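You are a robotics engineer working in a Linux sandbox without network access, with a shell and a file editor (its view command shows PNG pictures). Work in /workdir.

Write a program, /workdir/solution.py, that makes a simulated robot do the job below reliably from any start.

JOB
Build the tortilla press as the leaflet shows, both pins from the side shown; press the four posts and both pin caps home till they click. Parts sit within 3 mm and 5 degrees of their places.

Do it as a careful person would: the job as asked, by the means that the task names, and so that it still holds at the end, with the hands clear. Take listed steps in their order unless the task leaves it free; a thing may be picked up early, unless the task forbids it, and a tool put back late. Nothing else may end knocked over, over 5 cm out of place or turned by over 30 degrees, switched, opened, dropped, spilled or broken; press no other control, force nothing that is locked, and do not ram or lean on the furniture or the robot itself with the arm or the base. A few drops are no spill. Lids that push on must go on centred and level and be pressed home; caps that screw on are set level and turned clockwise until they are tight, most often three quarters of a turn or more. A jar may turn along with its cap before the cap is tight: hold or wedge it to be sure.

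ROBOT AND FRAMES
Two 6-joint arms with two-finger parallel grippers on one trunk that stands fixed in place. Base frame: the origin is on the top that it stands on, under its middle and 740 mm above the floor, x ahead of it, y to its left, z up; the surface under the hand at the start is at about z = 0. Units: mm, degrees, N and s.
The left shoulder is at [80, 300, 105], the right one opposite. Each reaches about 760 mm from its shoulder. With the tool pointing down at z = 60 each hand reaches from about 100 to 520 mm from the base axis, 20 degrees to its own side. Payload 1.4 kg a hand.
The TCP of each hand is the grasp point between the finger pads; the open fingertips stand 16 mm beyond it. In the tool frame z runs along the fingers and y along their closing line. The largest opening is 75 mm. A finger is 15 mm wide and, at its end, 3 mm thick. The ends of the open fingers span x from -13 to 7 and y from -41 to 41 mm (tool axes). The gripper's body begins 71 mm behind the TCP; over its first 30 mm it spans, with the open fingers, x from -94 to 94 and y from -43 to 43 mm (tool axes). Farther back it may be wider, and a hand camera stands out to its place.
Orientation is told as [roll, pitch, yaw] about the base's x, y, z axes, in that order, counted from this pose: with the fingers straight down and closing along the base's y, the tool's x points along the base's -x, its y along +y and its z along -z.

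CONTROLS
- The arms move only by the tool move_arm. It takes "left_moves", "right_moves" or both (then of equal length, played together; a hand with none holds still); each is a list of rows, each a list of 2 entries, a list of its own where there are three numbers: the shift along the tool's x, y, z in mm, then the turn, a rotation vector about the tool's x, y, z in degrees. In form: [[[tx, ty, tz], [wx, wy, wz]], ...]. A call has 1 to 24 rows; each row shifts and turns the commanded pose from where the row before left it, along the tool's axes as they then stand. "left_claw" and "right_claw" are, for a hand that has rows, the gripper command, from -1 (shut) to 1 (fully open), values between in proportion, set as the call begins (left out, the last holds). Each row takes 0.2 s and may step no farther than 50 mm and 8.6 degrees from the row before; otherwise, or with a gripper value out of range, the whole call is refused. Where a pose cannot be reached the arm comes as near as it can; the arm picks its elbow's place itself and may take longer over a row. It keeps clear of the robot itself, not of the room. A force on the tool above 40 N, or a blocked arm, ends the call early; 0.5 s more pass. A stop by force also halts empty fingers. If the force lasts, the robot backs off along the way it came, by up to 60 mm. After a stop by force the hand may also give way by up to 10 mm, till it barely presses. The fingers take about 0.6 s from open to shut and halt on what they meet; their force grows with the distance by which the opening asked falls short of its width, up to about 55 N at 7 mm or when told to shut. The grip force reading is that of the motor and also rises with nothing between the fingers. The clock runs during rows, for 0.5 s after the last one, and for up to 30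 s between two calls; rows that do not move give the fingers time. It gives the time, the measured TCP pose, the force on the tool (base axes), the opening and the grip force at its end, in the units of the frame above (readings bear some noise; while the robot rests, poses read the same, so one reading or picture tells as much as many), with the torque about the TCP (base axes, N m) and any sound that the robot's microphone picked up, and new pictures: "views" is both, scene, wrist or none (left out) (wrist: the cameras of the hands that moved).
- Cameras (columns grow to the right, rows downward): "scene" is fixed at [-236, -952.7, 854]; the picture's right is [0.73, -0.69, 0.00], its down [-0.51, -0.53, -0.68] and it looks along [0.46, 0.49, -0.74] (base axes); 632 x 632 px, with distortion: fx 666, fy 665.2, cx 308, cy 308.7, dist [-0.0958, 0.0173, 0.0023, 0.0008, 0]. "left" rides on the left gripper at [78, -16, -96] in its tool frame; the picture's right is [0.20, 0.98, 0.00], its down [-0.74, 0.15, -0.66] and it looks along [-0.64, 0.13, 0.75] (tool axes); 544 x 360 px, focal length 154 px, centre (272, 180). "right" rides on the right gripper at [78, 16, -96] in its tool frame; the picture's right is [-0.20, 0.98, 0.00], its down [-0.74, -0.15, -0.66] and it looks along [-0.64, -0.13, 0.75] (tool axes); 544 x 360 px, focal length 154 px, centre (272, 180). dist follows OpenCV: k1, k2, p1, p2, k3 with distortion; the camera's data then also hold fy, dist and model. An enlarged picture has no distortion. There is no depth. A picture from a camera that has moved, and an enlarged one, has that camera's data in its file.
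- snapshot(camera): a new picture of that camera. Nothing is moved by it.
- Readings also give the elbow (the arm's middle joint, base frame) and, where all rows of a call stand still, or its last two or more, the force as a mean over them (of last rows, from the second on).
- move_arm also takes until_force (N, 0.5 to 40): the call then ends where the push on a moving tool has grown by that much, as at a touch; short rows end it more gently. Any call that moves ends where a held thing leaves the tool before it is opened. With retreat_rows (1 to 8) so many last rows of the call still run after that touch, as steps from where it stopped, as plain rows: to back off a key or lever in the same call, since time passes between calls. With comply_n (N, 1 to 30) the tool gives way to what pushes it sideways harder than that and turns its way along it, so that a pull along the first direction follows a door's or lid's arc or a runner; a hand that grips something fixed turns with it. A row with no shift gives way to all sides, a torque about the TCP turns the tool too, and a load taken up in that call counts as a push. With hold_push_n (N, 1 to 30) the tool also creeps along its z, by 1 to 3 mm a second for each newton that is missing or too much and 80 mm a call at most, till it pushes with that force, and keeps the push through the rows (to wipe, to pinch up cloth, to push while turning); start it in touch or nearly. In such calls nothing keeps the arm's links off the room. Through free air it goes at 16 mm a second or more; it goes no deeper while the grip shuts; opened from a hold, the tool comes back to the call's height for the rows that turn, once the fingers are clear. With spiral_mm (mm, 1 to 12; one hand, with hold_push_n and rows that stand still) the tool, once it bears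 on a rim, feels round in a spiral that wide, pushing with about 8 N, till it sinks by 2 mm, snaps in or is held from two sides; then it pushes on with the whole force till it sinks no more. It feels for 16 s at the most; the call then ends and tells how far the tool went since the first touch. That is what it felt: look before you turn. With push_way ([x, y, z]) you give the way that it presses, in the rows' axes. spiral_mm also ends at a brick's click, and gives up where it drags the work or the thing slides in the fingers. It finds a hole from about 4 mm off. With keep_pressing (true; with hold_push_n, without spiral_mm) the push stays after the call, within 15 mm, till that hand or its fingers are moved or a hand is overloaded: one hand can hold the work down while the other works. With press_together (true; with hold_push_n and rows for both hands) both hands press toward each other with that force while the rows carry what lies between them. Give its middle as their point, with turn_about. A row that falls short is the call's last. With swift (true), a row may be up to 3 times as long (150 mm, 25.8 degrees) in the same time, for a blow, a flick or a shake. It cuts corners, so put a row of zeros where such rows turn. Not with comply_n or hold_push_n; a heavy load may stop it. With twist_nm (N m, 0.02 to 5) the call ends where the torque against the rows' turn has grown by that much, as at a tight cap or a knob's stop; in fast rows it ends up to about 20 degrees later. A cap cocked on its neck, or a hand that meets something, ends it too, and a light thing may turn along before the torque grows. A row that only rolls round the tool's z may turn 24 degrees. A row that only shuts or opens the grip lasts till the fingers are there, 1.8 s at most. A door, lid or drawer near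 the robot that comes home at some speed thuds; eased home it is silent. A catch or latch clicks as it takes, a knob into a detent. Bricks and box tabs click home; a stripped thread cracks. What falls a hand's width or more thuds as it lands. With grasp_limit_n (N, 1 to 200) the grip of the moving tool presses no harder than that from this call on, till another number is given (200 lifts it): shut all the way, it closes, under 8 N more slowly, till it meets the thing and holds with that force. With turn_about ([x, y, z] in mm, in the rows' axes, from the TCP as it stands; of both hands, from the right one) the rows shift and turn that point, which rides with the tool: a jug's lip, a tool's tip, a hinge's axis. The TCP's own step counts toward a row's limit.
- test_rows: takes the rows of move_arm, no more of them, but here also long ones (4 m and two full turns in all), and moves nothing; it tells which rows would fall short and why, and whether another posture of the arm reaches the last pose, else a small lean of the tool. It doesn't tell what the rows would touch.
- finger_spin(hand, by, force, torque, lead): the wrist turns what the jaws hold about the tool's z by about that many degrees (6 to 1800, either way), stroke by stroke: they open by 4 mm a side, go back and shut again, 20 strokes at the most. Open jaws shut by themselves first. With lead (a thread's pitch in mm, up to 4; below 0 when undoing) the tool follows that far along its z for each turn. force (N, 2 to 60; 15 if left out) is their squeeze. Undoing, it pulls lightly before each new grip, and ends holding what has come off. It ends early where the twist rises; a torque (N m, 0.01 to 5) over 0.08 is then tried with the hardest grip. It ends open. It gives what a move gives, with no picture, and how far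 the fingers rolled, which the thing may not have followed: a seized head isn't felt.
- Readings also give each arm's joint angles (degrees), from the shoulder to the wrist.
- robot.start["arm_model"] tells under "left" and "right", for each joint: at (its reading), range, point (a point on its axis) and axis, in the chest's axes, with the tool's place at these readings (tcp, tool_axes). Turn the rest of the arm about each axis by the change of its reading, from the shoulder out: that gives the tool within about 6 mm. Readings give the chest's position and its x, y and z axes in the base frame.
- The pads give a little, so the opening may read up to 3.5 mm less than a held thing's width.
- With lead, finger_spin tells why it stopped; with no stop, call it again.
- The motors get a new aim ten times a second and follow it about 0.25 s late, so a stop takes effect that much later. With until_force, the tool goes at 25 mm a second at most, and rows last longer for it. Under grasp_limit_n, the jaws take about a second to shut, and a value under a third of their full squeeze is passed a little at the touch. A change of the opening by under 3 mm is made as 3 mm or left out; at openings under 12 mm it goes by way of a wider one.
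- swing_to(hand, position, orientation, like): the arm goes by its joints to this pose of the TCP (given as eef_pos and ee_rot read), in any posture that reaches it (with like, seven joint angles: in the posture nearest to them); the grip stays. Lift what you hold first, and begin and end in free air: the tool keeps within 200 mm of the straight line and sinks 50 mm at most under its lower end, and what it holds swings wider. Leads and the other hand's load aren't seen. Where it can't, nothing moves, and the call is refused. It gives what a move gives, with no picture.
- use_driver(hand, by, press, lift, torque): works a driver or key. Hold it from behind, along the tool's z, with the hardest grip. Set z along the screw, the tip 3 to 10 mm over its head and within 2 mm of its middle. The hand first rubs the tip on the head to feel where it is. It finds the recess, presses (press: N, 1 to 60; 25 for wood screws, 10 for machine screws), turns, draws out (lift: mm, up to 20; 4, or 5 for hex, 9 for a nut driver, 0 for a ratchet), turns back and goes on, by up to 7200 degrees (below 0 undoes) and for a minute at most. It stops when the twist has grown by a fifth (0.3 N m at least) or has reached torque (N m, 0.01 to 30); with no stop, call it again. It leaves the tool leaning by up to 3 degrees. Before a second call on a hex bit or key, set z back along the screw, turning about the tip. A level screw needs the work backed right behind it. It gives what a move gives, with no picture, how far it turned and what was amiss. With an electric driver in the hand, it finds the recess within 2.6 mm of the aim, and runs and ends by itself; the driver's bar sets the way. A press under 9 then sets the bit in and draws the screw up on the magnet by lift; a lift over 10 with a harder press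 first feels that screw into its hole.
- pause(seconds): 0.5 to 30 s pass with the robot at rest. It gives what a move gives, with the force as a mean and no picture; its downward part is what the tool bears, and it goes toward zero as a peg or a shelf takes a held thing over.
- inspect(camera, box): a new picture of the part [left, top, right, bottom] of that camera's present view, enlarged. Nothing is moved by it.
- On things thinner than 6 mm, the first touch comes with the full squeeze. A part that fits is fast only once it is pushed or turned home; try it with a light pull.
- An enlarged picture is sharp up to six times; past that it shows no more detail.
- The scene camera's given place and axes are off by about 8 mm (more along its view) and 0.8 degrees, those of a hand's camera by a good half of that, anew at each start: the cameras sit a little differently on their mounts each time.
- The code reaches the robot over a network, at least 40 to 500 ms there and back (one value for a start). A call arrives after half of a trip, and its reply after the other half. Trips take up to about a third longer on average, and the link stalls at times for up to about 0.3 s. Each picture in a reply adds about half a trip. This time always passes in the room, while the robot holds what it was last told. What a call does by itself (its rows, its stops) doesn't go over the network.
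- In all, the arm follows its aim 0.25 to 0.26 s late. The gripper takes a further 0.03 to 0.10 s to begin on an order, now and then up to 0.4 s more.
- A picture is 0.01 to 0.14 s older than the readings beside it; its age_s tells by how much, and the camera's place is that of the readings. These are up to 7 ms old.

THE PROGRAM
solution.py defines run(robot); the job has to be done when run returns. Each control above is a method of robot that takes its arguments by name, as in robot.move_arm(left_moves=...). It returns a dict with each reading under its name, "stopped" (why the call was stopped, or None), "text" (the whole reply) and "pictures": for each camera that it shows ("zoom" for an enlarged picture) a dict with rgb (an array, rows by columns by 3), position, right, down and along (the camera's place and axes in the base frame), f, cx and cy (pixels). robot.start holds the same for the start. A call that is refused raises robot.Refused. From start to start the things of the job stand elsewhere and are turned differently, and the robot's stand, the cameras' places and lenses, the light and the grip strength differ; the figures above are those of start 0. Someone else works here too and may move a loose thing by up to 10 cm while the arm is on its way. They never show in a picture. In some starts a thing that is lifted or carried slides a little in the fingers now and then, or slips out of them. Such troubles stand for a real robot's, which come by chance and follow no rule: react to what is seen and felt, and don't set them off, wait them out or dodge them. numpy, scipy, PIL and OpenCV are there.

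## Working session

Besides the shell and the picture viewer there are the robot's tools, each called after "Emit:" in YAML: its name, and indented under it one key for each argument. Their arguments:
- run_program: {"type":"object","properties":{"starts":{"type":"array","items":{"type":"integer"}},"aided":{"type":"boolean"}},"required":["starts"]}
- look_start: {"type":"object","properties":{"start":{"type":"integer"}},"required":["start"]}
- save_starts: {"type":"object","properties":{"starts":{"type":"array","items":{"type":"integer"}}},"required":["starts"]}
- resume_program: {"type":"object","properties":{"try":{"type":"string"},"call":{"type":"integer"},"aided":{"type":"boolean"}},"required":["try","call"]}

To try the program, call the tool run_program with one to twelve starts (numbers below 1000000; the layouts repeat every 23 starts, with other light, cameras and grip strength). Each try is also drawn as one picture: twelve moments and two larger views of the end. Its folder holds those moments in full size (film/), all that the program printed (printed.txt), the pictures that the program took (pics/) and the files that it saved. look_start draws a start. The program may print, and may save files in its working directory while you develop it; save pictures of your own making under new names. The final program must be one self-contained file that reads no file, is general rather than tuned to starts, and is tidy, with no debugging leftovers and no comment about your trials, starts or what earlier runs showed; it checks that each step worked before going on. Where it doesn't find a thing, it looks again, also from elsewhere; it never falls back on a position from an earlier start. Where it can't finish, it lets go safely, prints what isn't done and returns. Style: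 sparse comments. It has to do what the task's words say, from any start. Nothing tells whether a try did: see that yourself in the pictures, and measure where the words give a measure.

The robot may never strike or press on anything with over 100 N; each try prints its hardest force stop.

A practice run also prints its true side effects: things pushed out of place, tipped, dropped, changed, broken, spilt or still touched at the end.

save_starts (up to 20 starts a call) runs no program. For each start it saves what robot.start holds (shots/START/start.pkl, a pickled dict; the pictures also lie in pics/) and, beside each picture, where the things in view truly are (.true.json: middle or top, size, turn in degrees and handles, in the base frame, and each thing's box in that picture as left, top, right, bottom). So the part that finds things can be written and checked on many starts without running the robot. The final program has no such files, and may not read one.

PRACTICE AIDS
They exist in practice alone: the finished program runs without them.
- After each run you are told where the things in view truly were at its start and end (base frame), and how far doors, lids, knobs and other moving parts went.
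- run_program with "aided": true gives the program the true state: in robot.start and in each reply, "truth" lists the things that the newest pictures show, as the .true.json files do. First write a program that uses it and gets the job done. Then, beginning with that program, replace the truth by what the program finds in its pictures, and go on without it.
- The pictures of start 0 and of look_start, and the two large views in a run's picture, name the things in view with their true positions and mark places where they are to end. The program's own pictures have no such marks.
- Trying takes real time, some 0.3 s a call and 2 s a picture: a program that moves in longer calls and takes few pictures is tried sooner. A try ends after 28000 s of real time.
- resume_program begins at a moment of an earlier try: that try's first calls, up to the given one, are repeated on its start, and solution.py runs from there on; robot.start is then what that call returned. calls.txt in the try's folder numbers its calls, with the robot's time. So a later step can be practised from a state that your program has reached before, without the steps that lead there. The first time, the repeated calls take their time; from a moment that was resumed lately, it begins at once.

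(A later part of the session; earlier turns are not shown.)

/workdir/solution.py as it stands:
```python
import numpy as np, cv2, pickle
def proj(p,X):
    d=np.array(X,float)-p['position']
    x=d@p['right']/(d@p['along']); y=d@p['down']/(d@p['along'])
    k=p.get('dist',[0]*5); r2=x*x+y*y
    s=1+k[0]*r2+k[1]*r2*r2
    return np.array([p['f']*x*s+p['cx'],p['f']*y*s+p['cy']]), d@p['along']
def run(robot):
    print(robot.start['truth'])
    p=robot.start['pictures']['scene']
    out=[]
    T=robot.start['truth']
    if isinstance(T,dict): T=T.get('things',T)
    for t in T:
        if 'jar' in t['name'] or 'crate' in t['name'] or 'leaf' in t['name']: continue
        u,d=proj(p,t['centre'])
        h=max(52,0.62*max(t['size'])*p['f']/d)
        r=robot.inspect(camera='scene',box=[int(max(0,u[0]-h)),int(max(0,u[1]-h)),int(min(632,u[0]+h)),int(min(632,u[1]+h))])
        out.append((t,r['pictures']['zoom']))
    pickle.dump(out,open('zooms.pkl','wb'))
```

View /workdir/dev/z11.jpg

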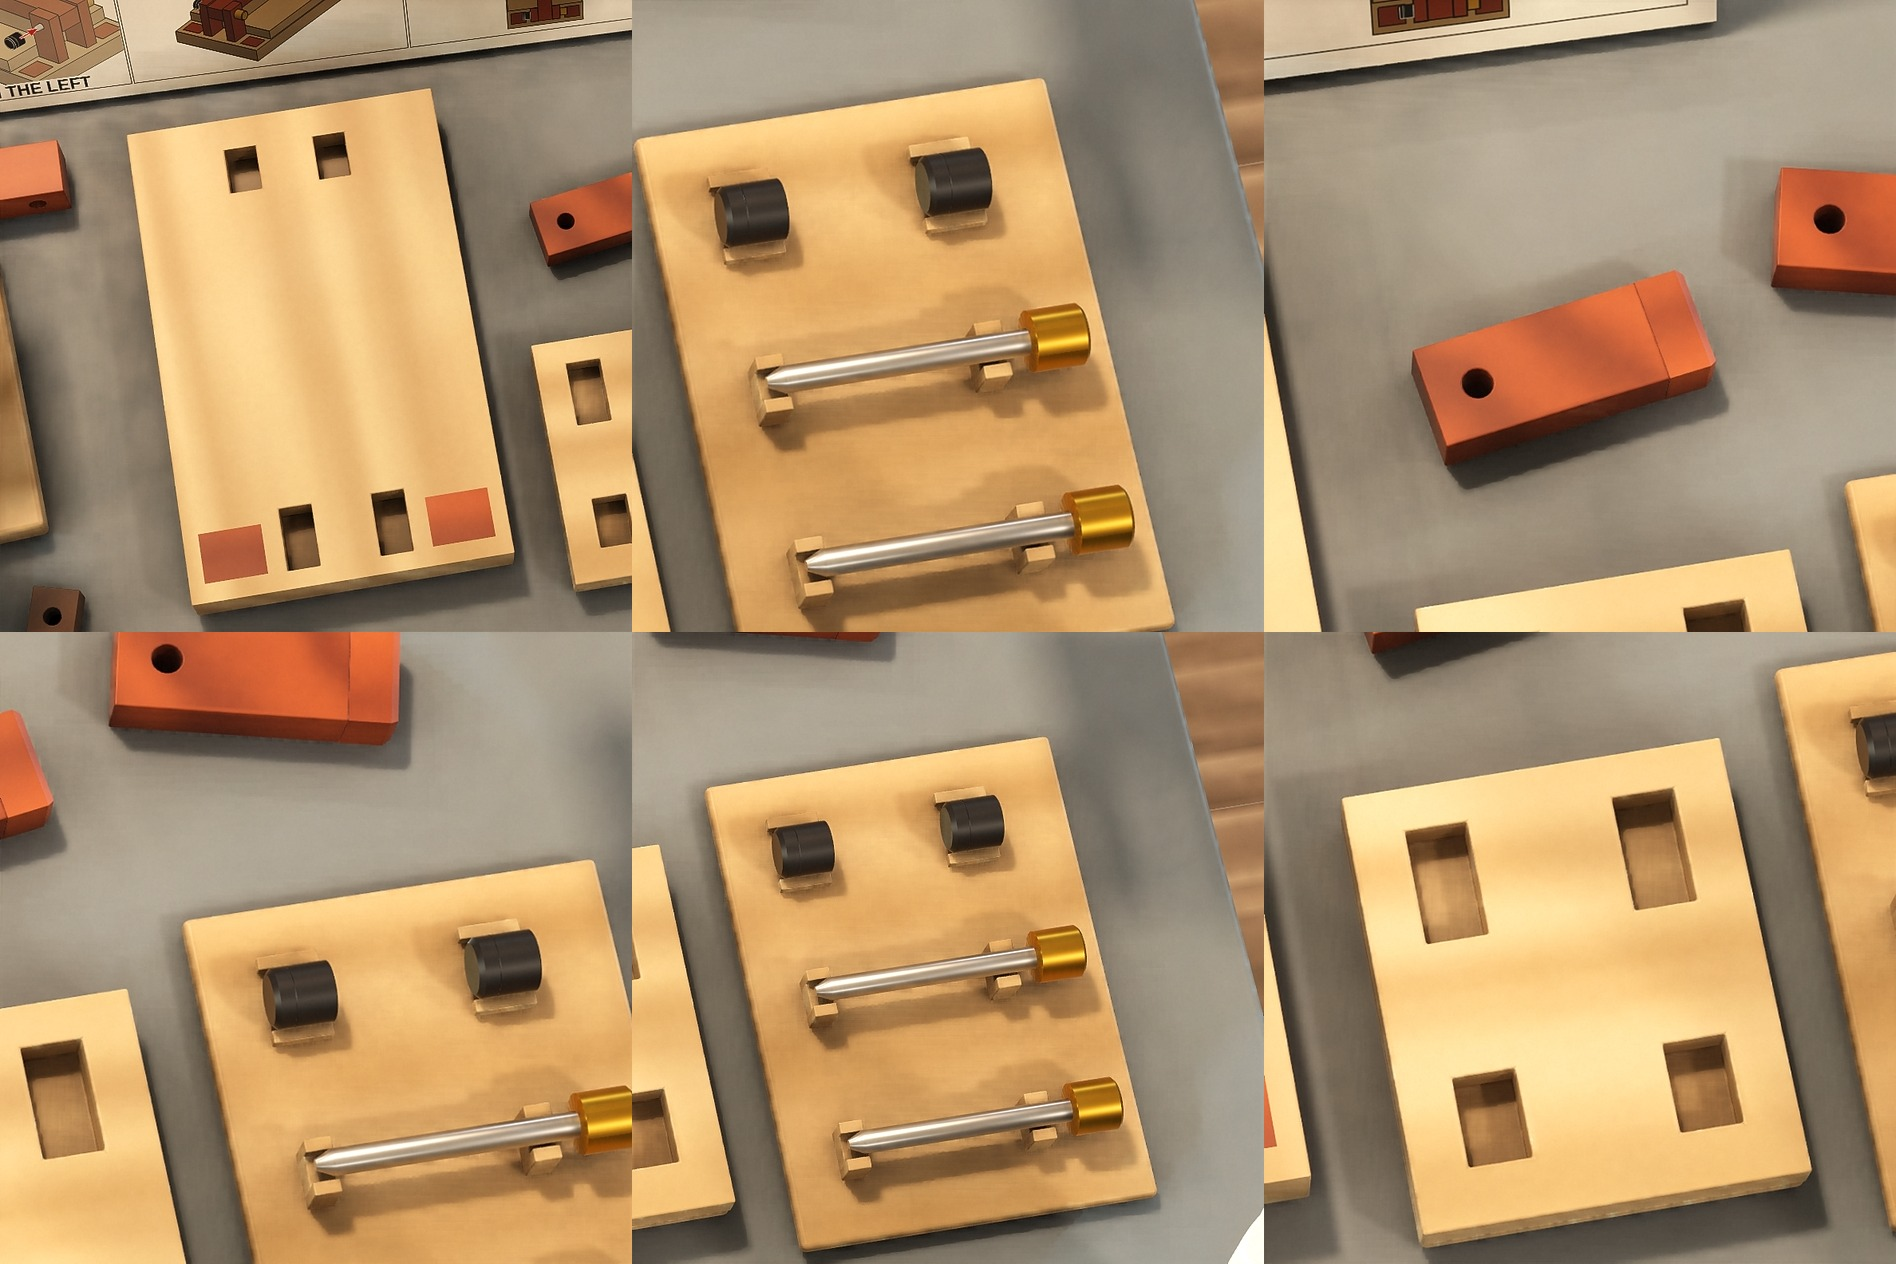

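View /workdir/dev/z20.jpg

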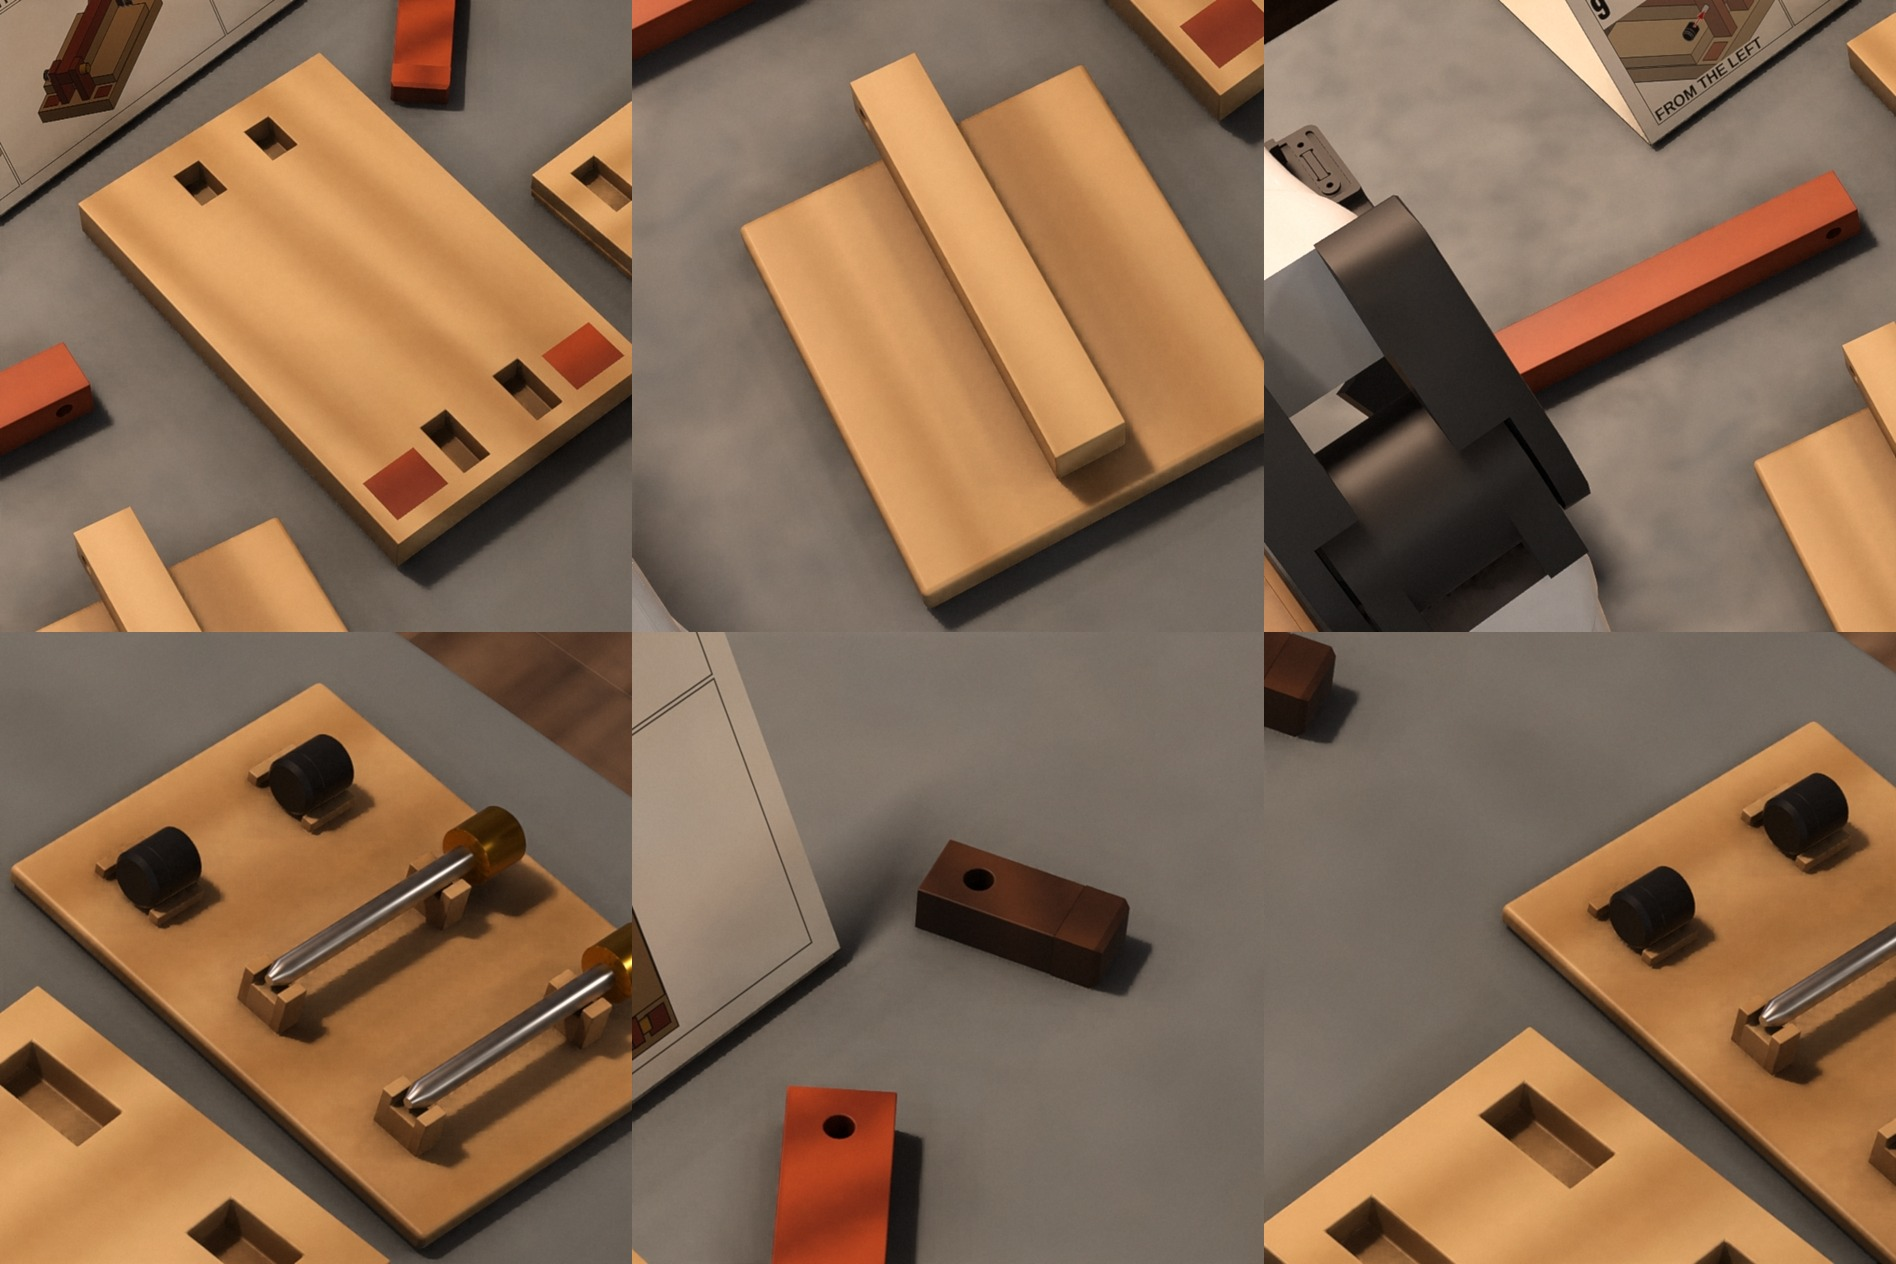

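```bash
cd /workdir; mkdir -p src; cat > src/a_geom.py <<'E'
import numpy as np
import cv2
from scipy.spatial.transform import Rotation

X, Y, Z = np.eye(3)
DOWN = np.diag([-1.0, 1.0, -1.0])


def unit(v):
    v = np.asarray(v, float)
    return v / max(np.linalg.norm(v), 1e-12)


def rot(vec_deg):
    return cv2.Rodrigues(np.radians(np.asarray(vec_deg, float)))[0]


def rotvec(R):
    return Rotation.from_matrix(R).as_rotvec(degrees=True)


def pose(R=None, p=(0, 0, 0)):
    T = np.eye(4)
    if R is not None:
        T[:3, :3] = R
    T[:3, 3] = p
    return T


def shift(x=0.0, y=0.0, z=0.0):
    return pose(None, (x, y, z))


def inv(T):
    return pose(T[:3, :3].T, -T[:3, :3].T @ T[:3, 3])


def apply(T, P):
    return np.asarray(P, float) @ T[:3, :3].T + T[:3, 3]


def flat(x, y, yaw, z=0.0):
    return pose(rot(Z * yaw), (x, y, z))


def heading(v):
    return np.degrees(np.arctan2(v[1], v[0]))


def wrap(a):
    return (a + 180.0) % 360.0 - 180.0


def apart(A, B):
    return np.linalg.norm(A[:3, 3] - B[:3, 3]), np.linalg.norm(rotvec(A[:3, :3].T @ B[:3, :3]))


def between(A, B, s):
    return pose(A[:3, :3] @ rot(s * rotvec(A[:3, :3].T @ B[:3, :3])), A[:3, 3] + s * (B[:3, 3] - A[:3, 3]))
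E
cat > dev/probe_base.py <<'E'
import pickle, time
def rd(r,h):
    return pose(Rotation.from_euler('xyz',r[h+'_ee_rot'],degrees=True).as_matrix()@DOWN, r[h+'_eef_pos'])
class P:
    def __init__(s,robot):
        s.robot=robot; s.r=robot.start; s.cmd={h:rd(s.r,h) for h in('left','right')}; s.log=[]
    def path(s,h,Ts,tag='',**k):
        rows=[]
        for T in Ts:
            d=inv(s.cmd[h])@T; rows.append([d[:3,3].tolist(),rotvec(d[:3,:3]).tolist()]); s.cmd[h]=T
        for i in range(0,len(rows),24):
            s.r=s.robot.move_arm(**{h+'_moves':rows[i:i+24]},**k)
        s.log.append((tag,h,s.cmd[h].copy(),s.r))
        return s.r
    def go(s,h,T,tag='',step=30,**k):
        d,a=apart(s.cmd[h],T); n=int(max(1,np.ceil(d/step),np.ceil(a/7)))
        A=s.cmd[h]
        return s.path(h,[between(A,T,(i+1)/n) for i in range(n)],tag,**k)
    def zoom(s,X,half,tag=''):
        p=s.robot.start['pictures']['scene']
        d=np.array(X,float)-p['position']
        x=d@p['right']/(d@p['along']); y=d@p['down']/(d@p['along'])
        k=p.get('dist',[0]*5); r2=x*x+y*y; q=1+k[0]*r2+k[1]*r2*r2
        u=np.array([p['f']*x*q+p['cx'],p['f']*y*q+p['cy']]); h=half*p['f']/(d@p['along'])
        u=np.clip(u,h,632-h)
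        return s.insp('scene',[int(u[0]-h),int(u[1]-h),int(u[0]+h),int(u[1]+h)],tag)
    def insp(s,cam,box,tag=''):
        r=s.robot.inspect(camera=cam,box=box)
        s.log.append((tag,cam,s.r,r)); return r
    def save(s):
        pickle.dump(s.log,open('log.pkl','wb'))
E
cat > dev/p1.py <<'E'
def run(robot):
    p=P(robot); h='right'
    try:
        t=time.time()
        for i in range(3): p.go(h,p.cmd[h],'zero')
        T=pose(DOWN,(330,-120,140))
        p.go(h,T,'big')
        p.go(h,T,'zero')
        for ax in (X,Y,Z):
            for sg in (1,)*6+(-1,)*12+(1,)*6:
                p.go(h,shift(*(ax*sg))@p.cmd[h],'step')
        print('calls',time.time()-t,len(p.log)); t=time.time()
        for yaw in (0,90,-45,45):
            p.go(h,pose(rot(Z*yaw)@DOWN,(330,-120,140)),'yaw')
            p.zoom(apply(p.cmd[h],(-20,0,-80)),140,'grip')
        p.go(h,p.cmd[h],'w',views='wrist')
        p.insp(h,[180,100,360,220],'w1')
        p.insp(h,[200,100,340,240],'w2')
        p.insp(h,[0,0,544,200],'w3')
        p.go(h,p.cmd[h],'shut',right_claw=-1)
        p.go(h,p.cmd[h],'w',views='wrist')
        p.insp(h,[200,100,340,240],'w2')
        p.zoom(apply(p.cmd[h],(-20,0,-80)),140,'grip')
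        print('pics',time.time()-t)
        print(p.r['text'])
    finally: p.save()
E
cat src/a_geom.py dev/probe_base.py dev/p1.py > solution.py
```

```text
(no output)
```

Emit:
run_program:
  starts: [22]
  aided: true

```text
start 22: the program ran to its end; ended at 82 s after 93 calls; force stops 0; side effects: none; picture: runs/006_start22/film.png
truly, at the start (base frame, mm): press base middle [334.0, 31.0, 14.0], turned -91.0 degrees; press lid middle [272.0, 244.0, 21.0], turned 98.0 degrees; press lever middle [425.0, 298.0, 25.0], turned -3.0 degrees; hinge pin middle [293.0, -299.0, 22.0], turned 0.0 degrees; hinge pin middle [348.0, -298.0, 22.0], turned 0.0 degrees; short post middle [392.0, -165.0, 8.0], turned 141.0 degrees; short post middle [117.0, -147.0, 8.0], turned 81.0 degrees; tall post middle [231.0, -351.0, 12.0], turned -128.0 degrees; tall post middle [147.0, 11.0, 8.0], turned -60.0 degrees; pin cap middle [400.0, -259.0, 17.0], turned -180.0 degrees; pin cap middle [401.0, -319.0, 17.0], turned -180.0 degrees; pin board middle [348.0, -294.0, 11.0], turned -90.0 degrees; cactus jelly jar middle [320.0, 445.0, 41.0], turned -90.0 degrees; post rack middle [255.0, -145.0, 10.0], turned -90.0 degrees; cactus jelly jar middle [210.0, 445.0, 41.0], turned -90.0 degrees; tortilla press leaflet middle [602.0, 53.0, 133.0], turned -87.0 degrees
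truly, at the end (base frame, mm): press base middle [334.0, 31.0, 14.0], turned -91.0 degrees; press lid middle [272.0, 244.0, 21.0], turned 98.0 degrees; press lever middle [425.0, 298.0, 25.0], turned -3.0 degrees; hinge pin middle [293.0, -299.0, 22.0], turned 0.0 degrees; hinge pin middle [348.0, -298.0, 22.0], turned 0.0 degrees; short post middle [392.0, -165.0, 8.0], turned 141.0 degrees; short post middle [117.0, -147.0, 8.0], turned 81.0 degrees; tall post middle [231.0, -351.0, 12.0], turned -128.0 degrees; tall post middle [147.0, 11.0, 8.0], turned -60.0 degrees; pin cap middle [400.0, -259.0, 17.0], turned -180.0 degrees; pin cap middle [401.0, -319.0, 17.0], turned -180.0 degrees; post rack middle [255.0, -145.0, 10.0], turned -90.0 degrees; cactus jelly jar middle [320.0, 445.0, 41.0], turned -90.0 degrees; pin board middle [348.0, -294.0, 11.0], turned -90.0 degrees; cactus jelly jar middle [210.0, 445.0, 41.0], turned -90.0 degrees; tortilla press leaflet middle [602.0, 53.0, 133.0], turned -87.0 degrees
calls 44.94748330116272 77
pics 15.663522243499756
t: 81.6
left_eef_pos: [398.9, 296.8, 131.6]
left_ee_rot: [-0.3, -0.2, 0.3]
left_force: [0.1, 0.1, 0.3]
left_mean force: [0.1, -0.19, 0.42]
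left_torque: [-0.03, 0.02, -0.02]
left_finger_gap: 75.0
left_finger_force: 0.1
left_joint angles: [0.3, 24.9, 0.0, 72.6, 82.3, 89.7, 0.6]
left_elbow: [190.9, 299.2, 345.1]
right_eef_pos: [330.2, -120.4, 139.6]
right_ee_rot: [0.0, 0.0, 44.6]
right_force: [-2.5, -1.7, -1.3]
right_mean force: [-2.24, -1.91, -1.48]
right_torque: [0.01, 0.0, -0.04]
right_finger_gap: 0.0
right_finger_force: 40.4
right_joint angles: [34.9, 21.6, 0.0, 75.4, 83.0, 90.0, -9.7]
right_elbow: [156.2, -233.1, 350.0]
right joints allow a turn about the tool's z of: [130.0, -110.0]
chest position: [0.0, -0.0, 105.1]
chest axes: [[1.0, 0.0, 0.0], [0.0, 1.0, 0.0], [0.0, 0.0, 1.0]]
```

```bash
cd /workdir; cat > dev/c.py <<'E'
import sys,pickle,glob
sys.path.insert(0,'/workdir/src')
from a_geom import *
np.set_printoptions(precision=1,suppress=True,linewidth=200)
def rd(r,h):
    return pose(Rotation.from_euler('xyz',r[h+'_ee_rot'],degrees=True).as_matrix()@DOWN, r[h+'_eef_pos'])
def last(pat='*'):
    return sorted(glob.glob('/workdir/runs/'+pat))[-1]
def sheet(ims,cols,name,size=None):
    ims=[i[:,:,::-1] for i in ims]
    if size: ims=[cv2.resize(i,None,fx=size/max(i.shape[:2]),fy=size/max(i.shape[:2]),interpolation=cv2.INTER_AREA) for i in ims]
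    H=max(i.shape[0] for i in ims); W=max(i.shape[1] for i in ims)
    o=np.zeros((H*-(-len(ims)//cols),W*cols,3),np.uint8)
    for k,i in enumerate(ims): o[k//cols*H:k//cols*H+i.shape[0],k%cols*W:k%cols*W+i.shape[1]]=i
    cv2.imwrite('/workdir/dev/'+name,o,[1,90])
E
cd dev; python3 -c "
from c import *
L=pickle.load(open(last()+'/log.pkl','rb'))
ims=[]
for i,(tag,h,c,r) in enumerate(L):
    if isinstance(c,dict):
        z=r['pictures']['zoom']; print(tag,z['rgb'].shape,z['f'],z['cx'],z['cy']); ims.append(z['rgb']); continue
    if tag=='w': ims.append(r['pictures'][h]['rgb'])
    T=rd(r,h)
    if tag!='step' or i%2==0: print(tag,c[:3,3],T[:3,3],np.array(r[h+'_ee_rot']),np.array(r[h+'_force']))
sheet(ims,4,'o.jpg',480)
"
```

```text
zero [ 398.2 -297.2  131.2] [ 398.2 -297.   131.3] [ 0.3 -0.2 -0.3] [-0.3  0.  -0.5]
zero [ 398.2 -297.2  131.2] [ 398.2 -297.   131.3] [ 0.3 -0.2 -0.3] [ 0.2  0.6 -0.7]
zero [ 398.2 -297.2  131.2] [ 398.2 -297.   131.3] [ 0.3 -0.2 -0.3] [0.2 0.  0. ]
big [ 330. -120.  140.] [ 329.9 -119.5  139.7] [0.2 0.  0.2] [-4.2 -2.7 -2.5]
zero [ 330. -120.  140.] [ 329.7 -119.1  139.8] [0.2 0.  0.2] [-0.1  0.   0.3]
step [ 332. -120.  140.] [ 331.2 -119.3  139.9] [0.2 0.  0.1] [-4. -2. -2.]
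step [ 334. -120.  140.] [ 333.3 -118.9  140. ] [ 0.2  0.  -0.1] [-3.8 -1.7 -1.4]
step [ 336. -120.  140.] [ 335.9 -118.4  139.4] [ 0.2  0.1 -0.2] [-4.5 -1.6 -1.9]
step [ 334. -120.  140.] [ 333.7 -119.2  138.4] [ 0.   0.3 -0.1] [4.3 2.5 2.3]
step [ 332. -120.  140.] [ 332.1 -119.6  139.1] [0.  0.4 0. ] [3.1 1.4 2.6]
step [ 330. -120.  140.] [ 329.  -120.3  139.2] [-0.1  0.5  0.1] [-1.5 -2.3 -1.9]
step [ 328. -120.  140.] [ 328.9 -119.8  139.3] [0.  0.4 0.1] [4.  1.3 0.4]
step [ 326. -120.  140.] [ 326.  -119.9  138.8] [-0.1  0.5  0.2] [4.  1.9 0.9]
step [ 324. -120.  140.] [ 324.3 -120.2  138.5] [-0.1  0.5  0.1] [4.2 1.7 1.5]
step [ 326. -120.  140.] [ 326.3 -119.3  140.3] [0.1 0.1 0. ] [-3.9 -1.8 -2.1]
step [ 328. -120.  140.] [ 327.7 -118.9  140.3] [0.2 0.  0. ] [-2.7 -1.9 -0.2]
step [ 330. -120.  140.] [ 329.4 -119.2  140.7] [ 0.2  0.  -0.2] [-4.1 -2.8 -2. ]
step [ 330. -118.  140.] [ 330.2 -117.1  140.9] [0.2 0.  0. ] [-3.8 -1.9 -1.5]
step [ 330. -116.  140.] [ 329.7 -115.4  141. ] [0.2 0.  0.1] [-1.1 -0.9 -0.3]
step [ 330. -114.  140.] [ 330.  -113.5  141.1] [0.2 0.  0.1] [-4.1 -2.4 -2.1]
step [ 330. -116.  140.] [ 330.5 -114.3  141. ] [0.1 0.1 0. ] [1.5 0.4 1. ]
step [ 330. -118.  140.] [ 330.3 -116.6  140. ] [ 0.   0.3 -0.3] [ 3.   2.2 -0.3]
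step [ 330. -120.  140.] [ 330.1 -118.9  140.1] [ 0.   0.3 -0.4] [3.3 2.6 2. ]
step [ 330. -122.  140.] [ 329.5 -120.9  139.5] [-0.1  0.5 -0.4] [3.2 2.5 1.1]
step [ 330. -124.  140.] [ 329.2 -122.8  139.3] [-0.1  0.4 -0.4] [3.2 2.2 1. ]
step [ 330. -126.  140.] [ 329.7 -125.   139.5] [-0.1  0.4 -0.3] [-1.3 -0.2 -1.8]
step [ 330. -124.  140.] [ 330.3 -123.   140.2] [ 0.   0.2 -0.2] [-4.5 -3.  -2.3]
step [ 330. -122.  140.] [ 330.4 -122.   139.7] [0.  0.2 0. ] [-5.  -2.9 -2.1]
step [ 330. -120.  140.] [ 330.1 -120.2  140.1] [0.1 0.1 0.2] [-1.1 -1.3  0.7]
step [ 330. -120.  142.] [ 329.7 -119.9  141.2] [0.1 0.1 0.2] [-2.5 -1.6 -2.2]
step [ 330. -120.  144.] [ 330.2 -120.4  143.3] [0.1 0.  0.1] [-2.1 -1.1 -1.3]
step [ 330. -120.  146.] [ 330.4 -119.7  145.7] [0.2 0.  0.1] [-2.8 -2.5 -2.9]
step [ 330. -120.  144.] [ 329.8 -119.9  145. ] [0.1 0.1 0.2] [1.7 1.6 1. ]
step [ 330. -120.  142.] [ 329.6 -119.6  142.5] [0.  0.2 0.1] [0.4 0.5 1.3]
step [ 330. -120.  140.] [ 329.2 -120.1  140.6] [0.  0.3 0. ] [2.5 0.3 1.6]
step [ 330. -120.  138.] [ 329.  -120.6  138.5] [-0.1  0.4  0. ] [ 0.7 -0.2  0.3]
step [ 330. -120.  136.] [ 329.6 -119.7  136.6] [0.  0.3 0.1] [1.4 0.7 2.2]
step [ 330. -120.  134.] [ 329.6 -119.4  134.9] [0.  0.3 0.1] [2.7 0.5 0.5]
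step [ 330. -120.  136.] [ 329.6 -119.7  135.1] [-0.1  0.3  0. ] [-1.1  0.2 -0.5]
step [ 330. -120.  138.] [ 330.2 -119.2  137.4] [0.1 0.1 0. ] [-2.1 -0.6 -1.8]
step [ 330. -120.  140.] [ 329.9 -118.8  139.9] [0.1 0.1 0.1] [-1.3 -1.  -1.6]
yaw [ 330. -120.  140.] [ 330.  -118.7  139.9] [0.1 0.1 0.1] [-0.9 -1.7 -1.1]
grip (632, 632, 3) 3217.4 297.1 705.2
yaw [ 330. -120.  140.] [ 330.5 -119.7  139. ] [ 0.3  0.  89.4] [-0.6 -0.8 -0.8]
grip (632, 632, 3) 3171.2 297.5 676.5
yaw [ 330. -120.  140.] [ 331.  -119.9  138.5] [ -0.4   0.2 -44.7] [-1.1 -0.3 -0.9]
grip (632, 632, 3) 3240.0 266.3 715.4
yaw [ 330. -120.  140.] [ 329.6 -120.8  139.4] [ 0.   0.1 44.5] [2.  1.3 1.7]
grip (632, 632, 3) 3193.1 309.1 690.7
w [ 330. -120.  140.] [ 329.5 -120.7  139.4] [ 0.1  0.1 44.5] [2.4 1.8 1.4]
w1 (360, 544, 3) 463.5 278.0 240.0
w2 (360, 544, 3) 397.3 277.1 205.7
w3 (360, 544, 3) 154.5 272.0 180.0
shut [ 330. -120.  140.] [ 330.2 -120.5  139.6] [ 0.   0.  44.6] [-1.6 -2.5 -1.1]
w [ 330. -120.  140.] [ 330.2 -120.4  139.6] [ 0.   0.  44.6] [-2.5 -1.7 -1.3]
w2 (360, 544, 3) 397.3 277.1 205.7
grip (632, 632, 3) 3193.1 309.1 690.7
```

View /workdir/dev/o.jpg

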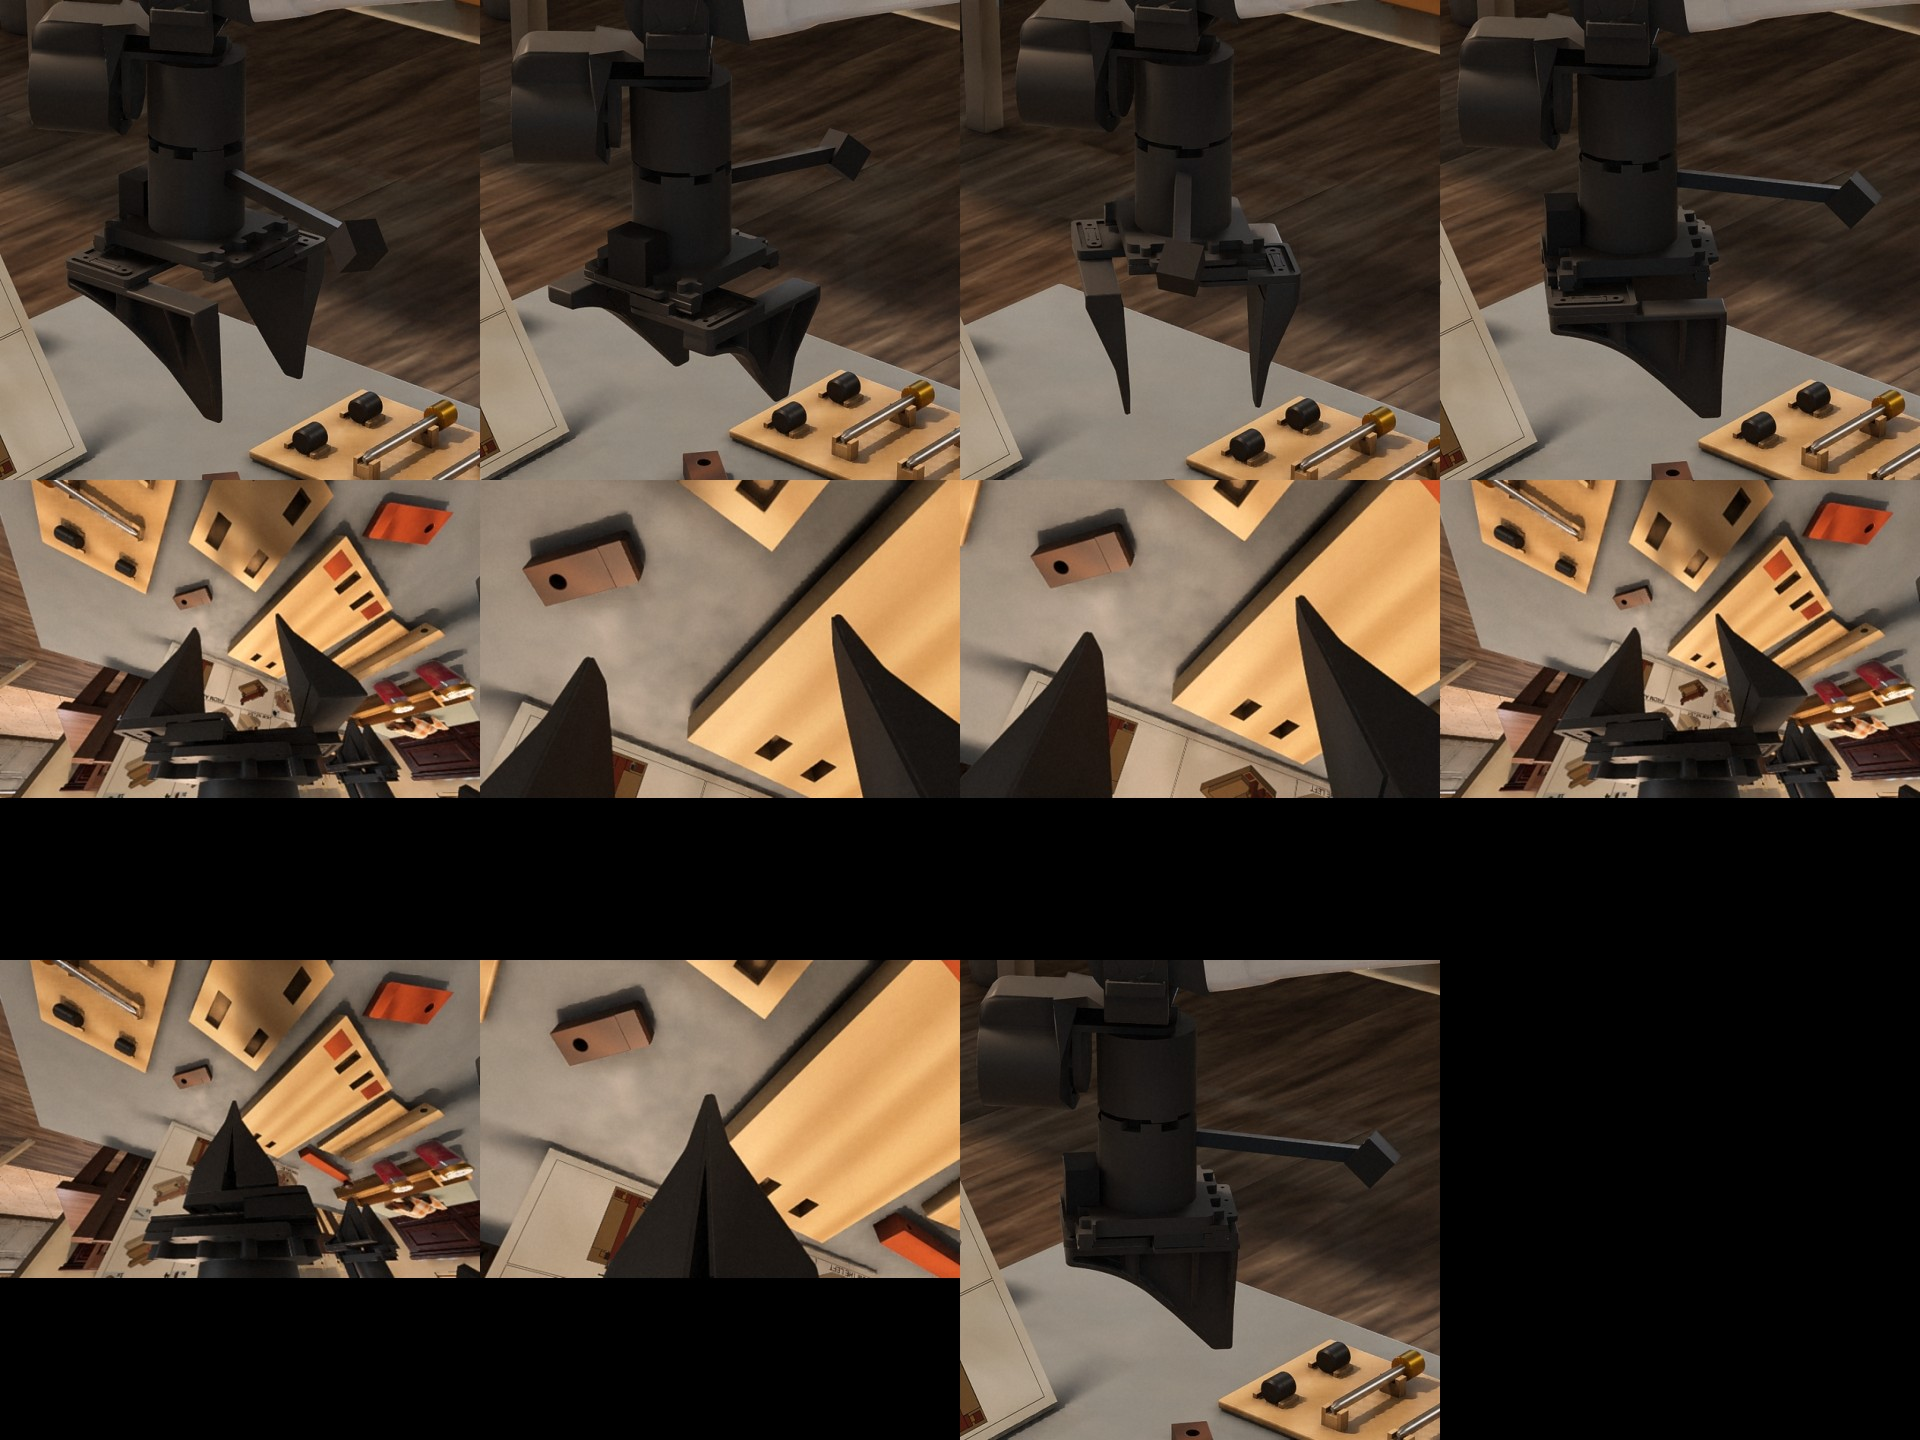

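```bash
cd /workdir
cd dev; python3 -c "
from c import *
def H(px,mm,pts):
    h=cv2.getPerspectiveTransform(np.float32(px),np.float32(mm))
    for p in pts: print(cv2.perspectiveTransform(np.float32([p]),h)[0].round(1).tolist().__repr__().replace('99999','')[:0],cv2.perspectiveTransform(np.float32([p]),h)[0].ravel())
H([(127,135),(431,89),(515,552),(192,604)],[(130,82),(130,-82),(-130,-82),(-130,82)],[[(224,150),(256,145),(262,189),(229,194)],[(312,136),(344,132),(351,175),(319,180)],[(278,509),(311,504),(320,565),(286,571)],[(371,494),(404,489),(413,551),(380,556)],[(199,534),(261,524),(267,573),(205,584)],[(425,498),(487,488),(496,537),(433,546)]])
print('rack')
H([(1342,798),(1719,738),(1811,1170),(1419,1235)],[(65,55),(65,-55),(-65,-55),(-65,55)],[[(1405,829),(1468,820),(1489,935),(1425,944)],[(1611,797),(1674,787),(1697,900),(1634,910)],[(1452,1078),(1515,1068),(1532,1157),(1468,1167)],[(1662,1044),(1725,1034),(1742,1122),(1679,1132)]])
def back(p,u,z):
    d=p['along']+p['right']*(u[0]-p['cx'])/p['f']+p['down']*(u[1]-p['cy'])/p['f']
    return p['position']+d*(z-p['position'][2])/d[2]
z=pickle.load(open('../runs/005_start11/zooms.pkl','rb'))
p=z[11][1]
o=np.array([632,632])
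C=np.array([back(p,np.array(u)-o,8) for u in [(705,789),(1047,736),(1157,1190),(801,1250)]]); c=C.mean(0)*[1,1,0]; print('board',(C-c).ravel())
for n,u,h in [('cap',(803,849),17),('cap',(972,823),17),('tip',(815,990),22),('head',(1059,951),22),('tip',(849,1143),22),('head',(1096,1103),22),('V',(805,971),22),('V',(827,968),22),('V',(814,1016),22),('V',(837,1012),22),('V',(988,943),22),('V',(1010,940),22),('V',(999,988),22),('V',(1021,985),22),('c',(766,817),13),('c',(815,810),13),('c',(781,891),13),('c',(830,884),13)]: print(n,back(p,np.array(u)-o,h)-c)
z=pickle.load(open('../runs/005_start20/zooms.pkl','rb'))
p=z[1][1]; o=np.array([632,0]); R=rot(Z*13)
C=np.array([back(p,np.array(u)-o,18) for u in [(741,228),(1084,64),(928,594)]]); c=(C[1]+C[2])/2*[1,1,0]; print('lid',((C-c)@R.T).ravel())
for u,h in [((850,83),42),((914,53),42),((1125,425),42),((1058,460),42),((864,117),30)]: print(R@(back(p,np.array(u)-o,h)-c))
"
cd ..; cat > src/b_kin.py <<'E'


class Chain:
    """Closed-form kinematics; joints are swing, shoulder, elbow, pitch, side tilt and roll."""
    LOW = np.array([-140.0, -85.0, 20.0, -86.0, -85.0, -116.0])
    HIGH = np.array([140.0, 115.0, 172.0, 86.0, 85.0, 116.0])

    def __init__(self, model, chest):
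        P = np.array(model["point"]) + chest
        at, axes = model["at"], np.array(model["tool_axes"]).T
        self.foot = np.array([P[0, 0], P[0, 1], P[1, 2]])
        self.out = np.linalg.norm(P[1, :2] - P[0, :2])
        self.upper, self.fore = np.linalg.norm(P[3] - P[1]), np.linalg.norm(P[4] - P[3])
        self.bend = at[3] - np.degrees(np.arccos(unit(P[3] - P[1]) @ unit(P[4] - P[3])))
        roll = unit(model["axis"][6])
        wrist = P[6] + roll * ((P[5] - P[6]) @ roll)
        self.link = np.linalg.norm(wrist - P[4])
        self.wrist = axes.T @ (wrist - np.array(model["tcp"]) - chest)

    def joints(self, T):
        w = apply(T, self.wrist) - self.foot
        swing = np.arctan2(w[1], w[0])
        radial, across = np.array([np.cos(swing), np.sin(swing), 0]), np.array([-np.sin(swing), np.cos(swing), 0])
        z = T[:3, 2]
        pitch = np.arctan2(-z @ radial, -z[2]) + np.pi
        r = w @ radial - self.out - self.link * np.sin(pitch)
        h = w[2] - self.link * np.cos(pitch)
        c = (r * r + h * h - self.upper ** 2 - self.fore ** 2) / (2 * self.upper * self.fore)
        elbow = np.arccos(max(c, -1.0)) if c < 1 else 1 - c
        shoulder = np.arctan2(r, h) - np.arctan2(self.fore * np.sin(elbow), self.upper + self.fore * np.cos(elbow))
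        x0 = radial * np.cos(pitch) - Z * np.sin(pitch)
        roll = np.arctan2(-T[:3, 1] @ x0, T[:3, 0] @ x0)
        q = np.degrees([swing, shoulder, elbow, pitch - shoulder - elbow, np.arcsin(np.clip(z @ across, -1, 1)), roll])
        return q + [0, 0, self.bend, -self.bend, 0, 0]

    def slack(self, q):
        return min((q - self.LOW).min(), (self.HIGH - q).min())

    def bones(self, q):
        swing, a, b, c = np.radians([q[0], q[1], q[1] + q[2] - self.bend, q[1] + q[2] + q[3]])
        radial = np.array([np.cos(swing), np.sin(swing), 0])
        steps = [self.foot + radial * self.out]
        steps += [n * (radial * np.sin(t) + Z * np.cos(t)) for n, t in ((self.upper, a), (self.fore, b), (self.link, c))]
        return np.cumsum(steps, axis=0)

    def tool(self, q):
        R = rot(Z * q[0]) @ rot(Y * (q[1] + q[2] + q[3])) @ rot(-X * q[4]) @ rot(Z * q[5])
        return pose(R, self.bones(q)[3] - R @ self.wrist)
E
cat >> dev/probe_base.py <<'E'
    def chain(s,h): return Chain(s.robot.start['arm_model'][h],np.array(s.robot.start['chest position']))
    def jgo(s,h,T,tag='',**k):
        c=s.chain(h); a,b=c.joints(s.cmd[h]),c.joints(T)
        if c.slack(b)<0: print('unreachable',tag,b.round()); return None
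        n=1
        while True:
            Ts=[c.tool(a+(b-a)*i/n) for i in range(n+1)]
            if all(apart(u,v)[0]<35 and apart(u,v)[1]<8 for u,v in zip(Ts,Ts[1:])): break
            n+=1
        return s.path(h,Ts[1:],tag,**k)
    def wz(s,h,X,half,tag='wz'):
        T=rd(s.r,h)@inv(rd(s.robot.start,h)); p=s.robot.start['pictures'][h]
        d=apply(inv(T),X)-p['position']; z=d@p['along']
        u=np.array([p['f']*d@p['right']/z+p['cx'],p['f']*d@p['down']/z+p['cy']]); b=min(178,max(30,half*p['f']/z))*np.array([1.5,1])
        u=np.clip(u,b,np.array([544,360])-b)
        return s.insp(h,[int(v) for v in (*(u-b),*(u+b))],tag)
E
cat > dev/p2.py <<'E'
def run(robot):
    p=P(robot)
    T={t['name']:t for t in robot.start['truth']}
    b=np.array(T['press base']['centre'])
    try:
        p.zoom(b,170,'base')
        for h,s in(('right',-1),('left',1)):
            home=p.cmd[h]
            A=pose(rot(Z*-s*40)@DOWN,b*[1,1,0]+(-50,0,120))
            p.jgo(h,A,'A',views='wrist'); p.wz(h,b+(-70,0,13),90)
            p.insp(h,[200,120,345,200],'fingers')
            for d in (X,-X,Y,-Y,Z,-Z):
                p.go(h,shift(*(20*d))@A); p.go(h,A,'back'); p.wz(h,b+(-70,0,13),90)
            for d in (X,-X,Y,-Y,Z,-Z):
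                p.go(h,A@pose(rot(d*5))); p.go(h,A,'backr'); p.wz(h,b+(-70,0,13),90)
            for dz in (-20,-40,-60):
                p.go(h,shift(0,0,dz)@A,'down'); p.wz(h,b+(-70,0,13),90)
            for yaw,tilt,off in ((0,0,(-50,0,110)),(-s*90,0,(-50,0,110)),(-s*90,-30,(-100,0,110)),(-s*90,-55,(-100,0,150)),(-s*90,-55,(-100,0,110)),(-s*90,-55,(100,0,150)),(-s*90,-55,(100,0,110)),(-s*90,-30,(100,0,110)),(0,0,(100,0,110)),(s*60,20,(80,0,110)),(s*60,20,(-80,0,110))):
                if p.jgo(h,pose(rot(Z*yaw)@DOWN@rot(Y*tilt),b*[1,1,0]+off),'var',views='wrist'): p.wz(h,b+(np.sign(off[0])*70,0,13),90)
            p.jgo(h,home)
            for n in (('pin board','post rack','tall post','short post') if h=='right' else ('press lid','press lever')):
                c=np.array(T[n]['centre']); az=heading(c-p.chain(h).foot)
                for yaw in (-90,0,90):
                    if p.jgo(h,pose(rot(Z*(az+yaw))@DOWN@rot(Y*-10),c*[1,1,0]+(0,0,140 if 'press' in n else 90))@shift(-25,0,0),n,views='wrist'): p.wz(h,c,max(T[n]['size'])*.55,n)
            p.jgo(h,home)
    finally: p.save()
E
cat src/a_geom.py src/b_kin.py dev/probe_base.py dev/p2.py > solution.py; cd dev; python3 -c "
from c import *
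exec(open('../src/b_kin.py').read())
d=pickle.load(open('../shots/22/start.pkl','rb'))
for h in ('left','right'):
    c=Chain(d['arm_model'][h],np.array(d['chest position'])); print(vars(c)); q=c.joints(rd(d,h)); print(q,d[h+'_joint angles'],apart(c.tool(q),rd(d,h)))
L=pickle.load(open(last()+'/log.pkl','rb'))
r=L[-3][3]; q=c.joints(rd(r,h)); print(q,r[h+'_joint angles'],apart(c.tool(q),rd(r,h)))
q=np.array([20,30,90,10,40,-70.]); print(c.joints(c.tool(q)))
"
```

```text
 [112.9  32.3 113.   15.1  87.3  15.5  87.3  33.1]
 [113.2 -15.1 112.8 -32.2  87.5 -32.1  87.5 -14.9]
 [ -88.1   32.5  -88.3   15.6 -120.6   15.8 -120.9   33.2]
 [ -88.   -15.2  -88.2  -32.1 -121.1  -31.4 -120.9  -14.6]
 [ -94.6   73.7  -94.5   42.1 -120.3   42.7 -120.9   74.2]
 [ -94.6  -41.9  -94.6  -73.8 -120.7  -73.9 -120.1  -41.8]
rack
 [52.7 38.8 52.4 20.6 17.3 20.8 17.7 39.1]
 [ 52.4 -21.   52.4 -39.3  17.7 -39.2  17.8 -21. ]
 [-22.3  38.3 -22.4  20.5 -48.4  20.4 -48.3  38.4]
 [-22.4 -21.3 -22.5 -39.3 -48.3 -38.9 -48.2 -21.1]
board [ 82.4  60.7   8.   82.9 -60.3   8.  -82.  -61.    8.  -83.4  60.7   8. ]
cap [52.4 33.8 17. ]
cap [ 52.6 -25.2  17. ]
tip [ 0.9 41.  22. ]
head [  1.4 -42.9  22. ]
tip [-53.   40.6  22. ]
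head [-52.5 -43.3  22. ]
V [ 8. 43. 22.]
V [ 7.8 35.5 22. ]
V [-8.  43.2 22. ]
V [-7.9 35.3 22. ]
V [  8.  -19.9  22. ]
V [  7.8 -27.4  22. ]
V [ -8.2 -20.1  22. ]
V [ -8.3 -27.6  22. ]
c [67.2 43.  13. ]
c [67.1 25.9 13. ]
c [40.  43.3 13. ]
c [39.9 26.3 13. ]
lid [ 84.9  79.1  18.   85.3 -79.5  18.  -85.3  79.5  18. ]
[111.4  15.4  42. ]
[111.5 -13.9  42. ]
[-70.6 -12.2  42. ]
[-70.6  16.5  42. ]
[100.7  15.1  30. ]
{'foot': array([ 60. , 300. , 105.1]), 'out': np.float64(20.000249998437518), 'upper': np.float64(264.0148101906406), 'fore': np.float64(252.20662164185936), 'bend': np.float64(13.775941090131866), 'link': np.float64(73.95982402591773), 'wrist': array([ -44. ,    0. , -166.4])}
[-0.3 24.9 72.6 82.3 -0.3 -0.6] [0.3, 24.9, 0.0, 72.6, 82.3, 89.7, 0.6] (np.float64(1.2710574864626038e-13), np.float64(1.4785512993145085e-14))
{'foot': array([  60. , -300. ,  105.1]), 'out': np.float64(20.000249998437518), 'upper': np.float64(264.028085627268), 'fore': np.float64(252.24133285407453), 'bend': np.float64(13.750889867162755), 'link': np.float64(74.03581847380393), 'wrist': array([ -44. ,    0. , -166.3])}
[ 0.3 24.8 72.9 82.2  0.3  0.6] [0.3, 24.8, 0.0, 72.8, 82.2, 89.7, 0.6] (np.float64(1.0247593068766006e-13), np.float64(1.4051913455605458e-15))
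[34.9 21.6 75.4 82.9  0.  -9.7] [34.9, 21.6, 0.0, 75.4, 83.0, 90.0, -9.7] (np.float64(1.10990323433763e-13), np.float64(7.016779563322291e-15))
[ 20.  30.  90.  10.  40. -70.]
```

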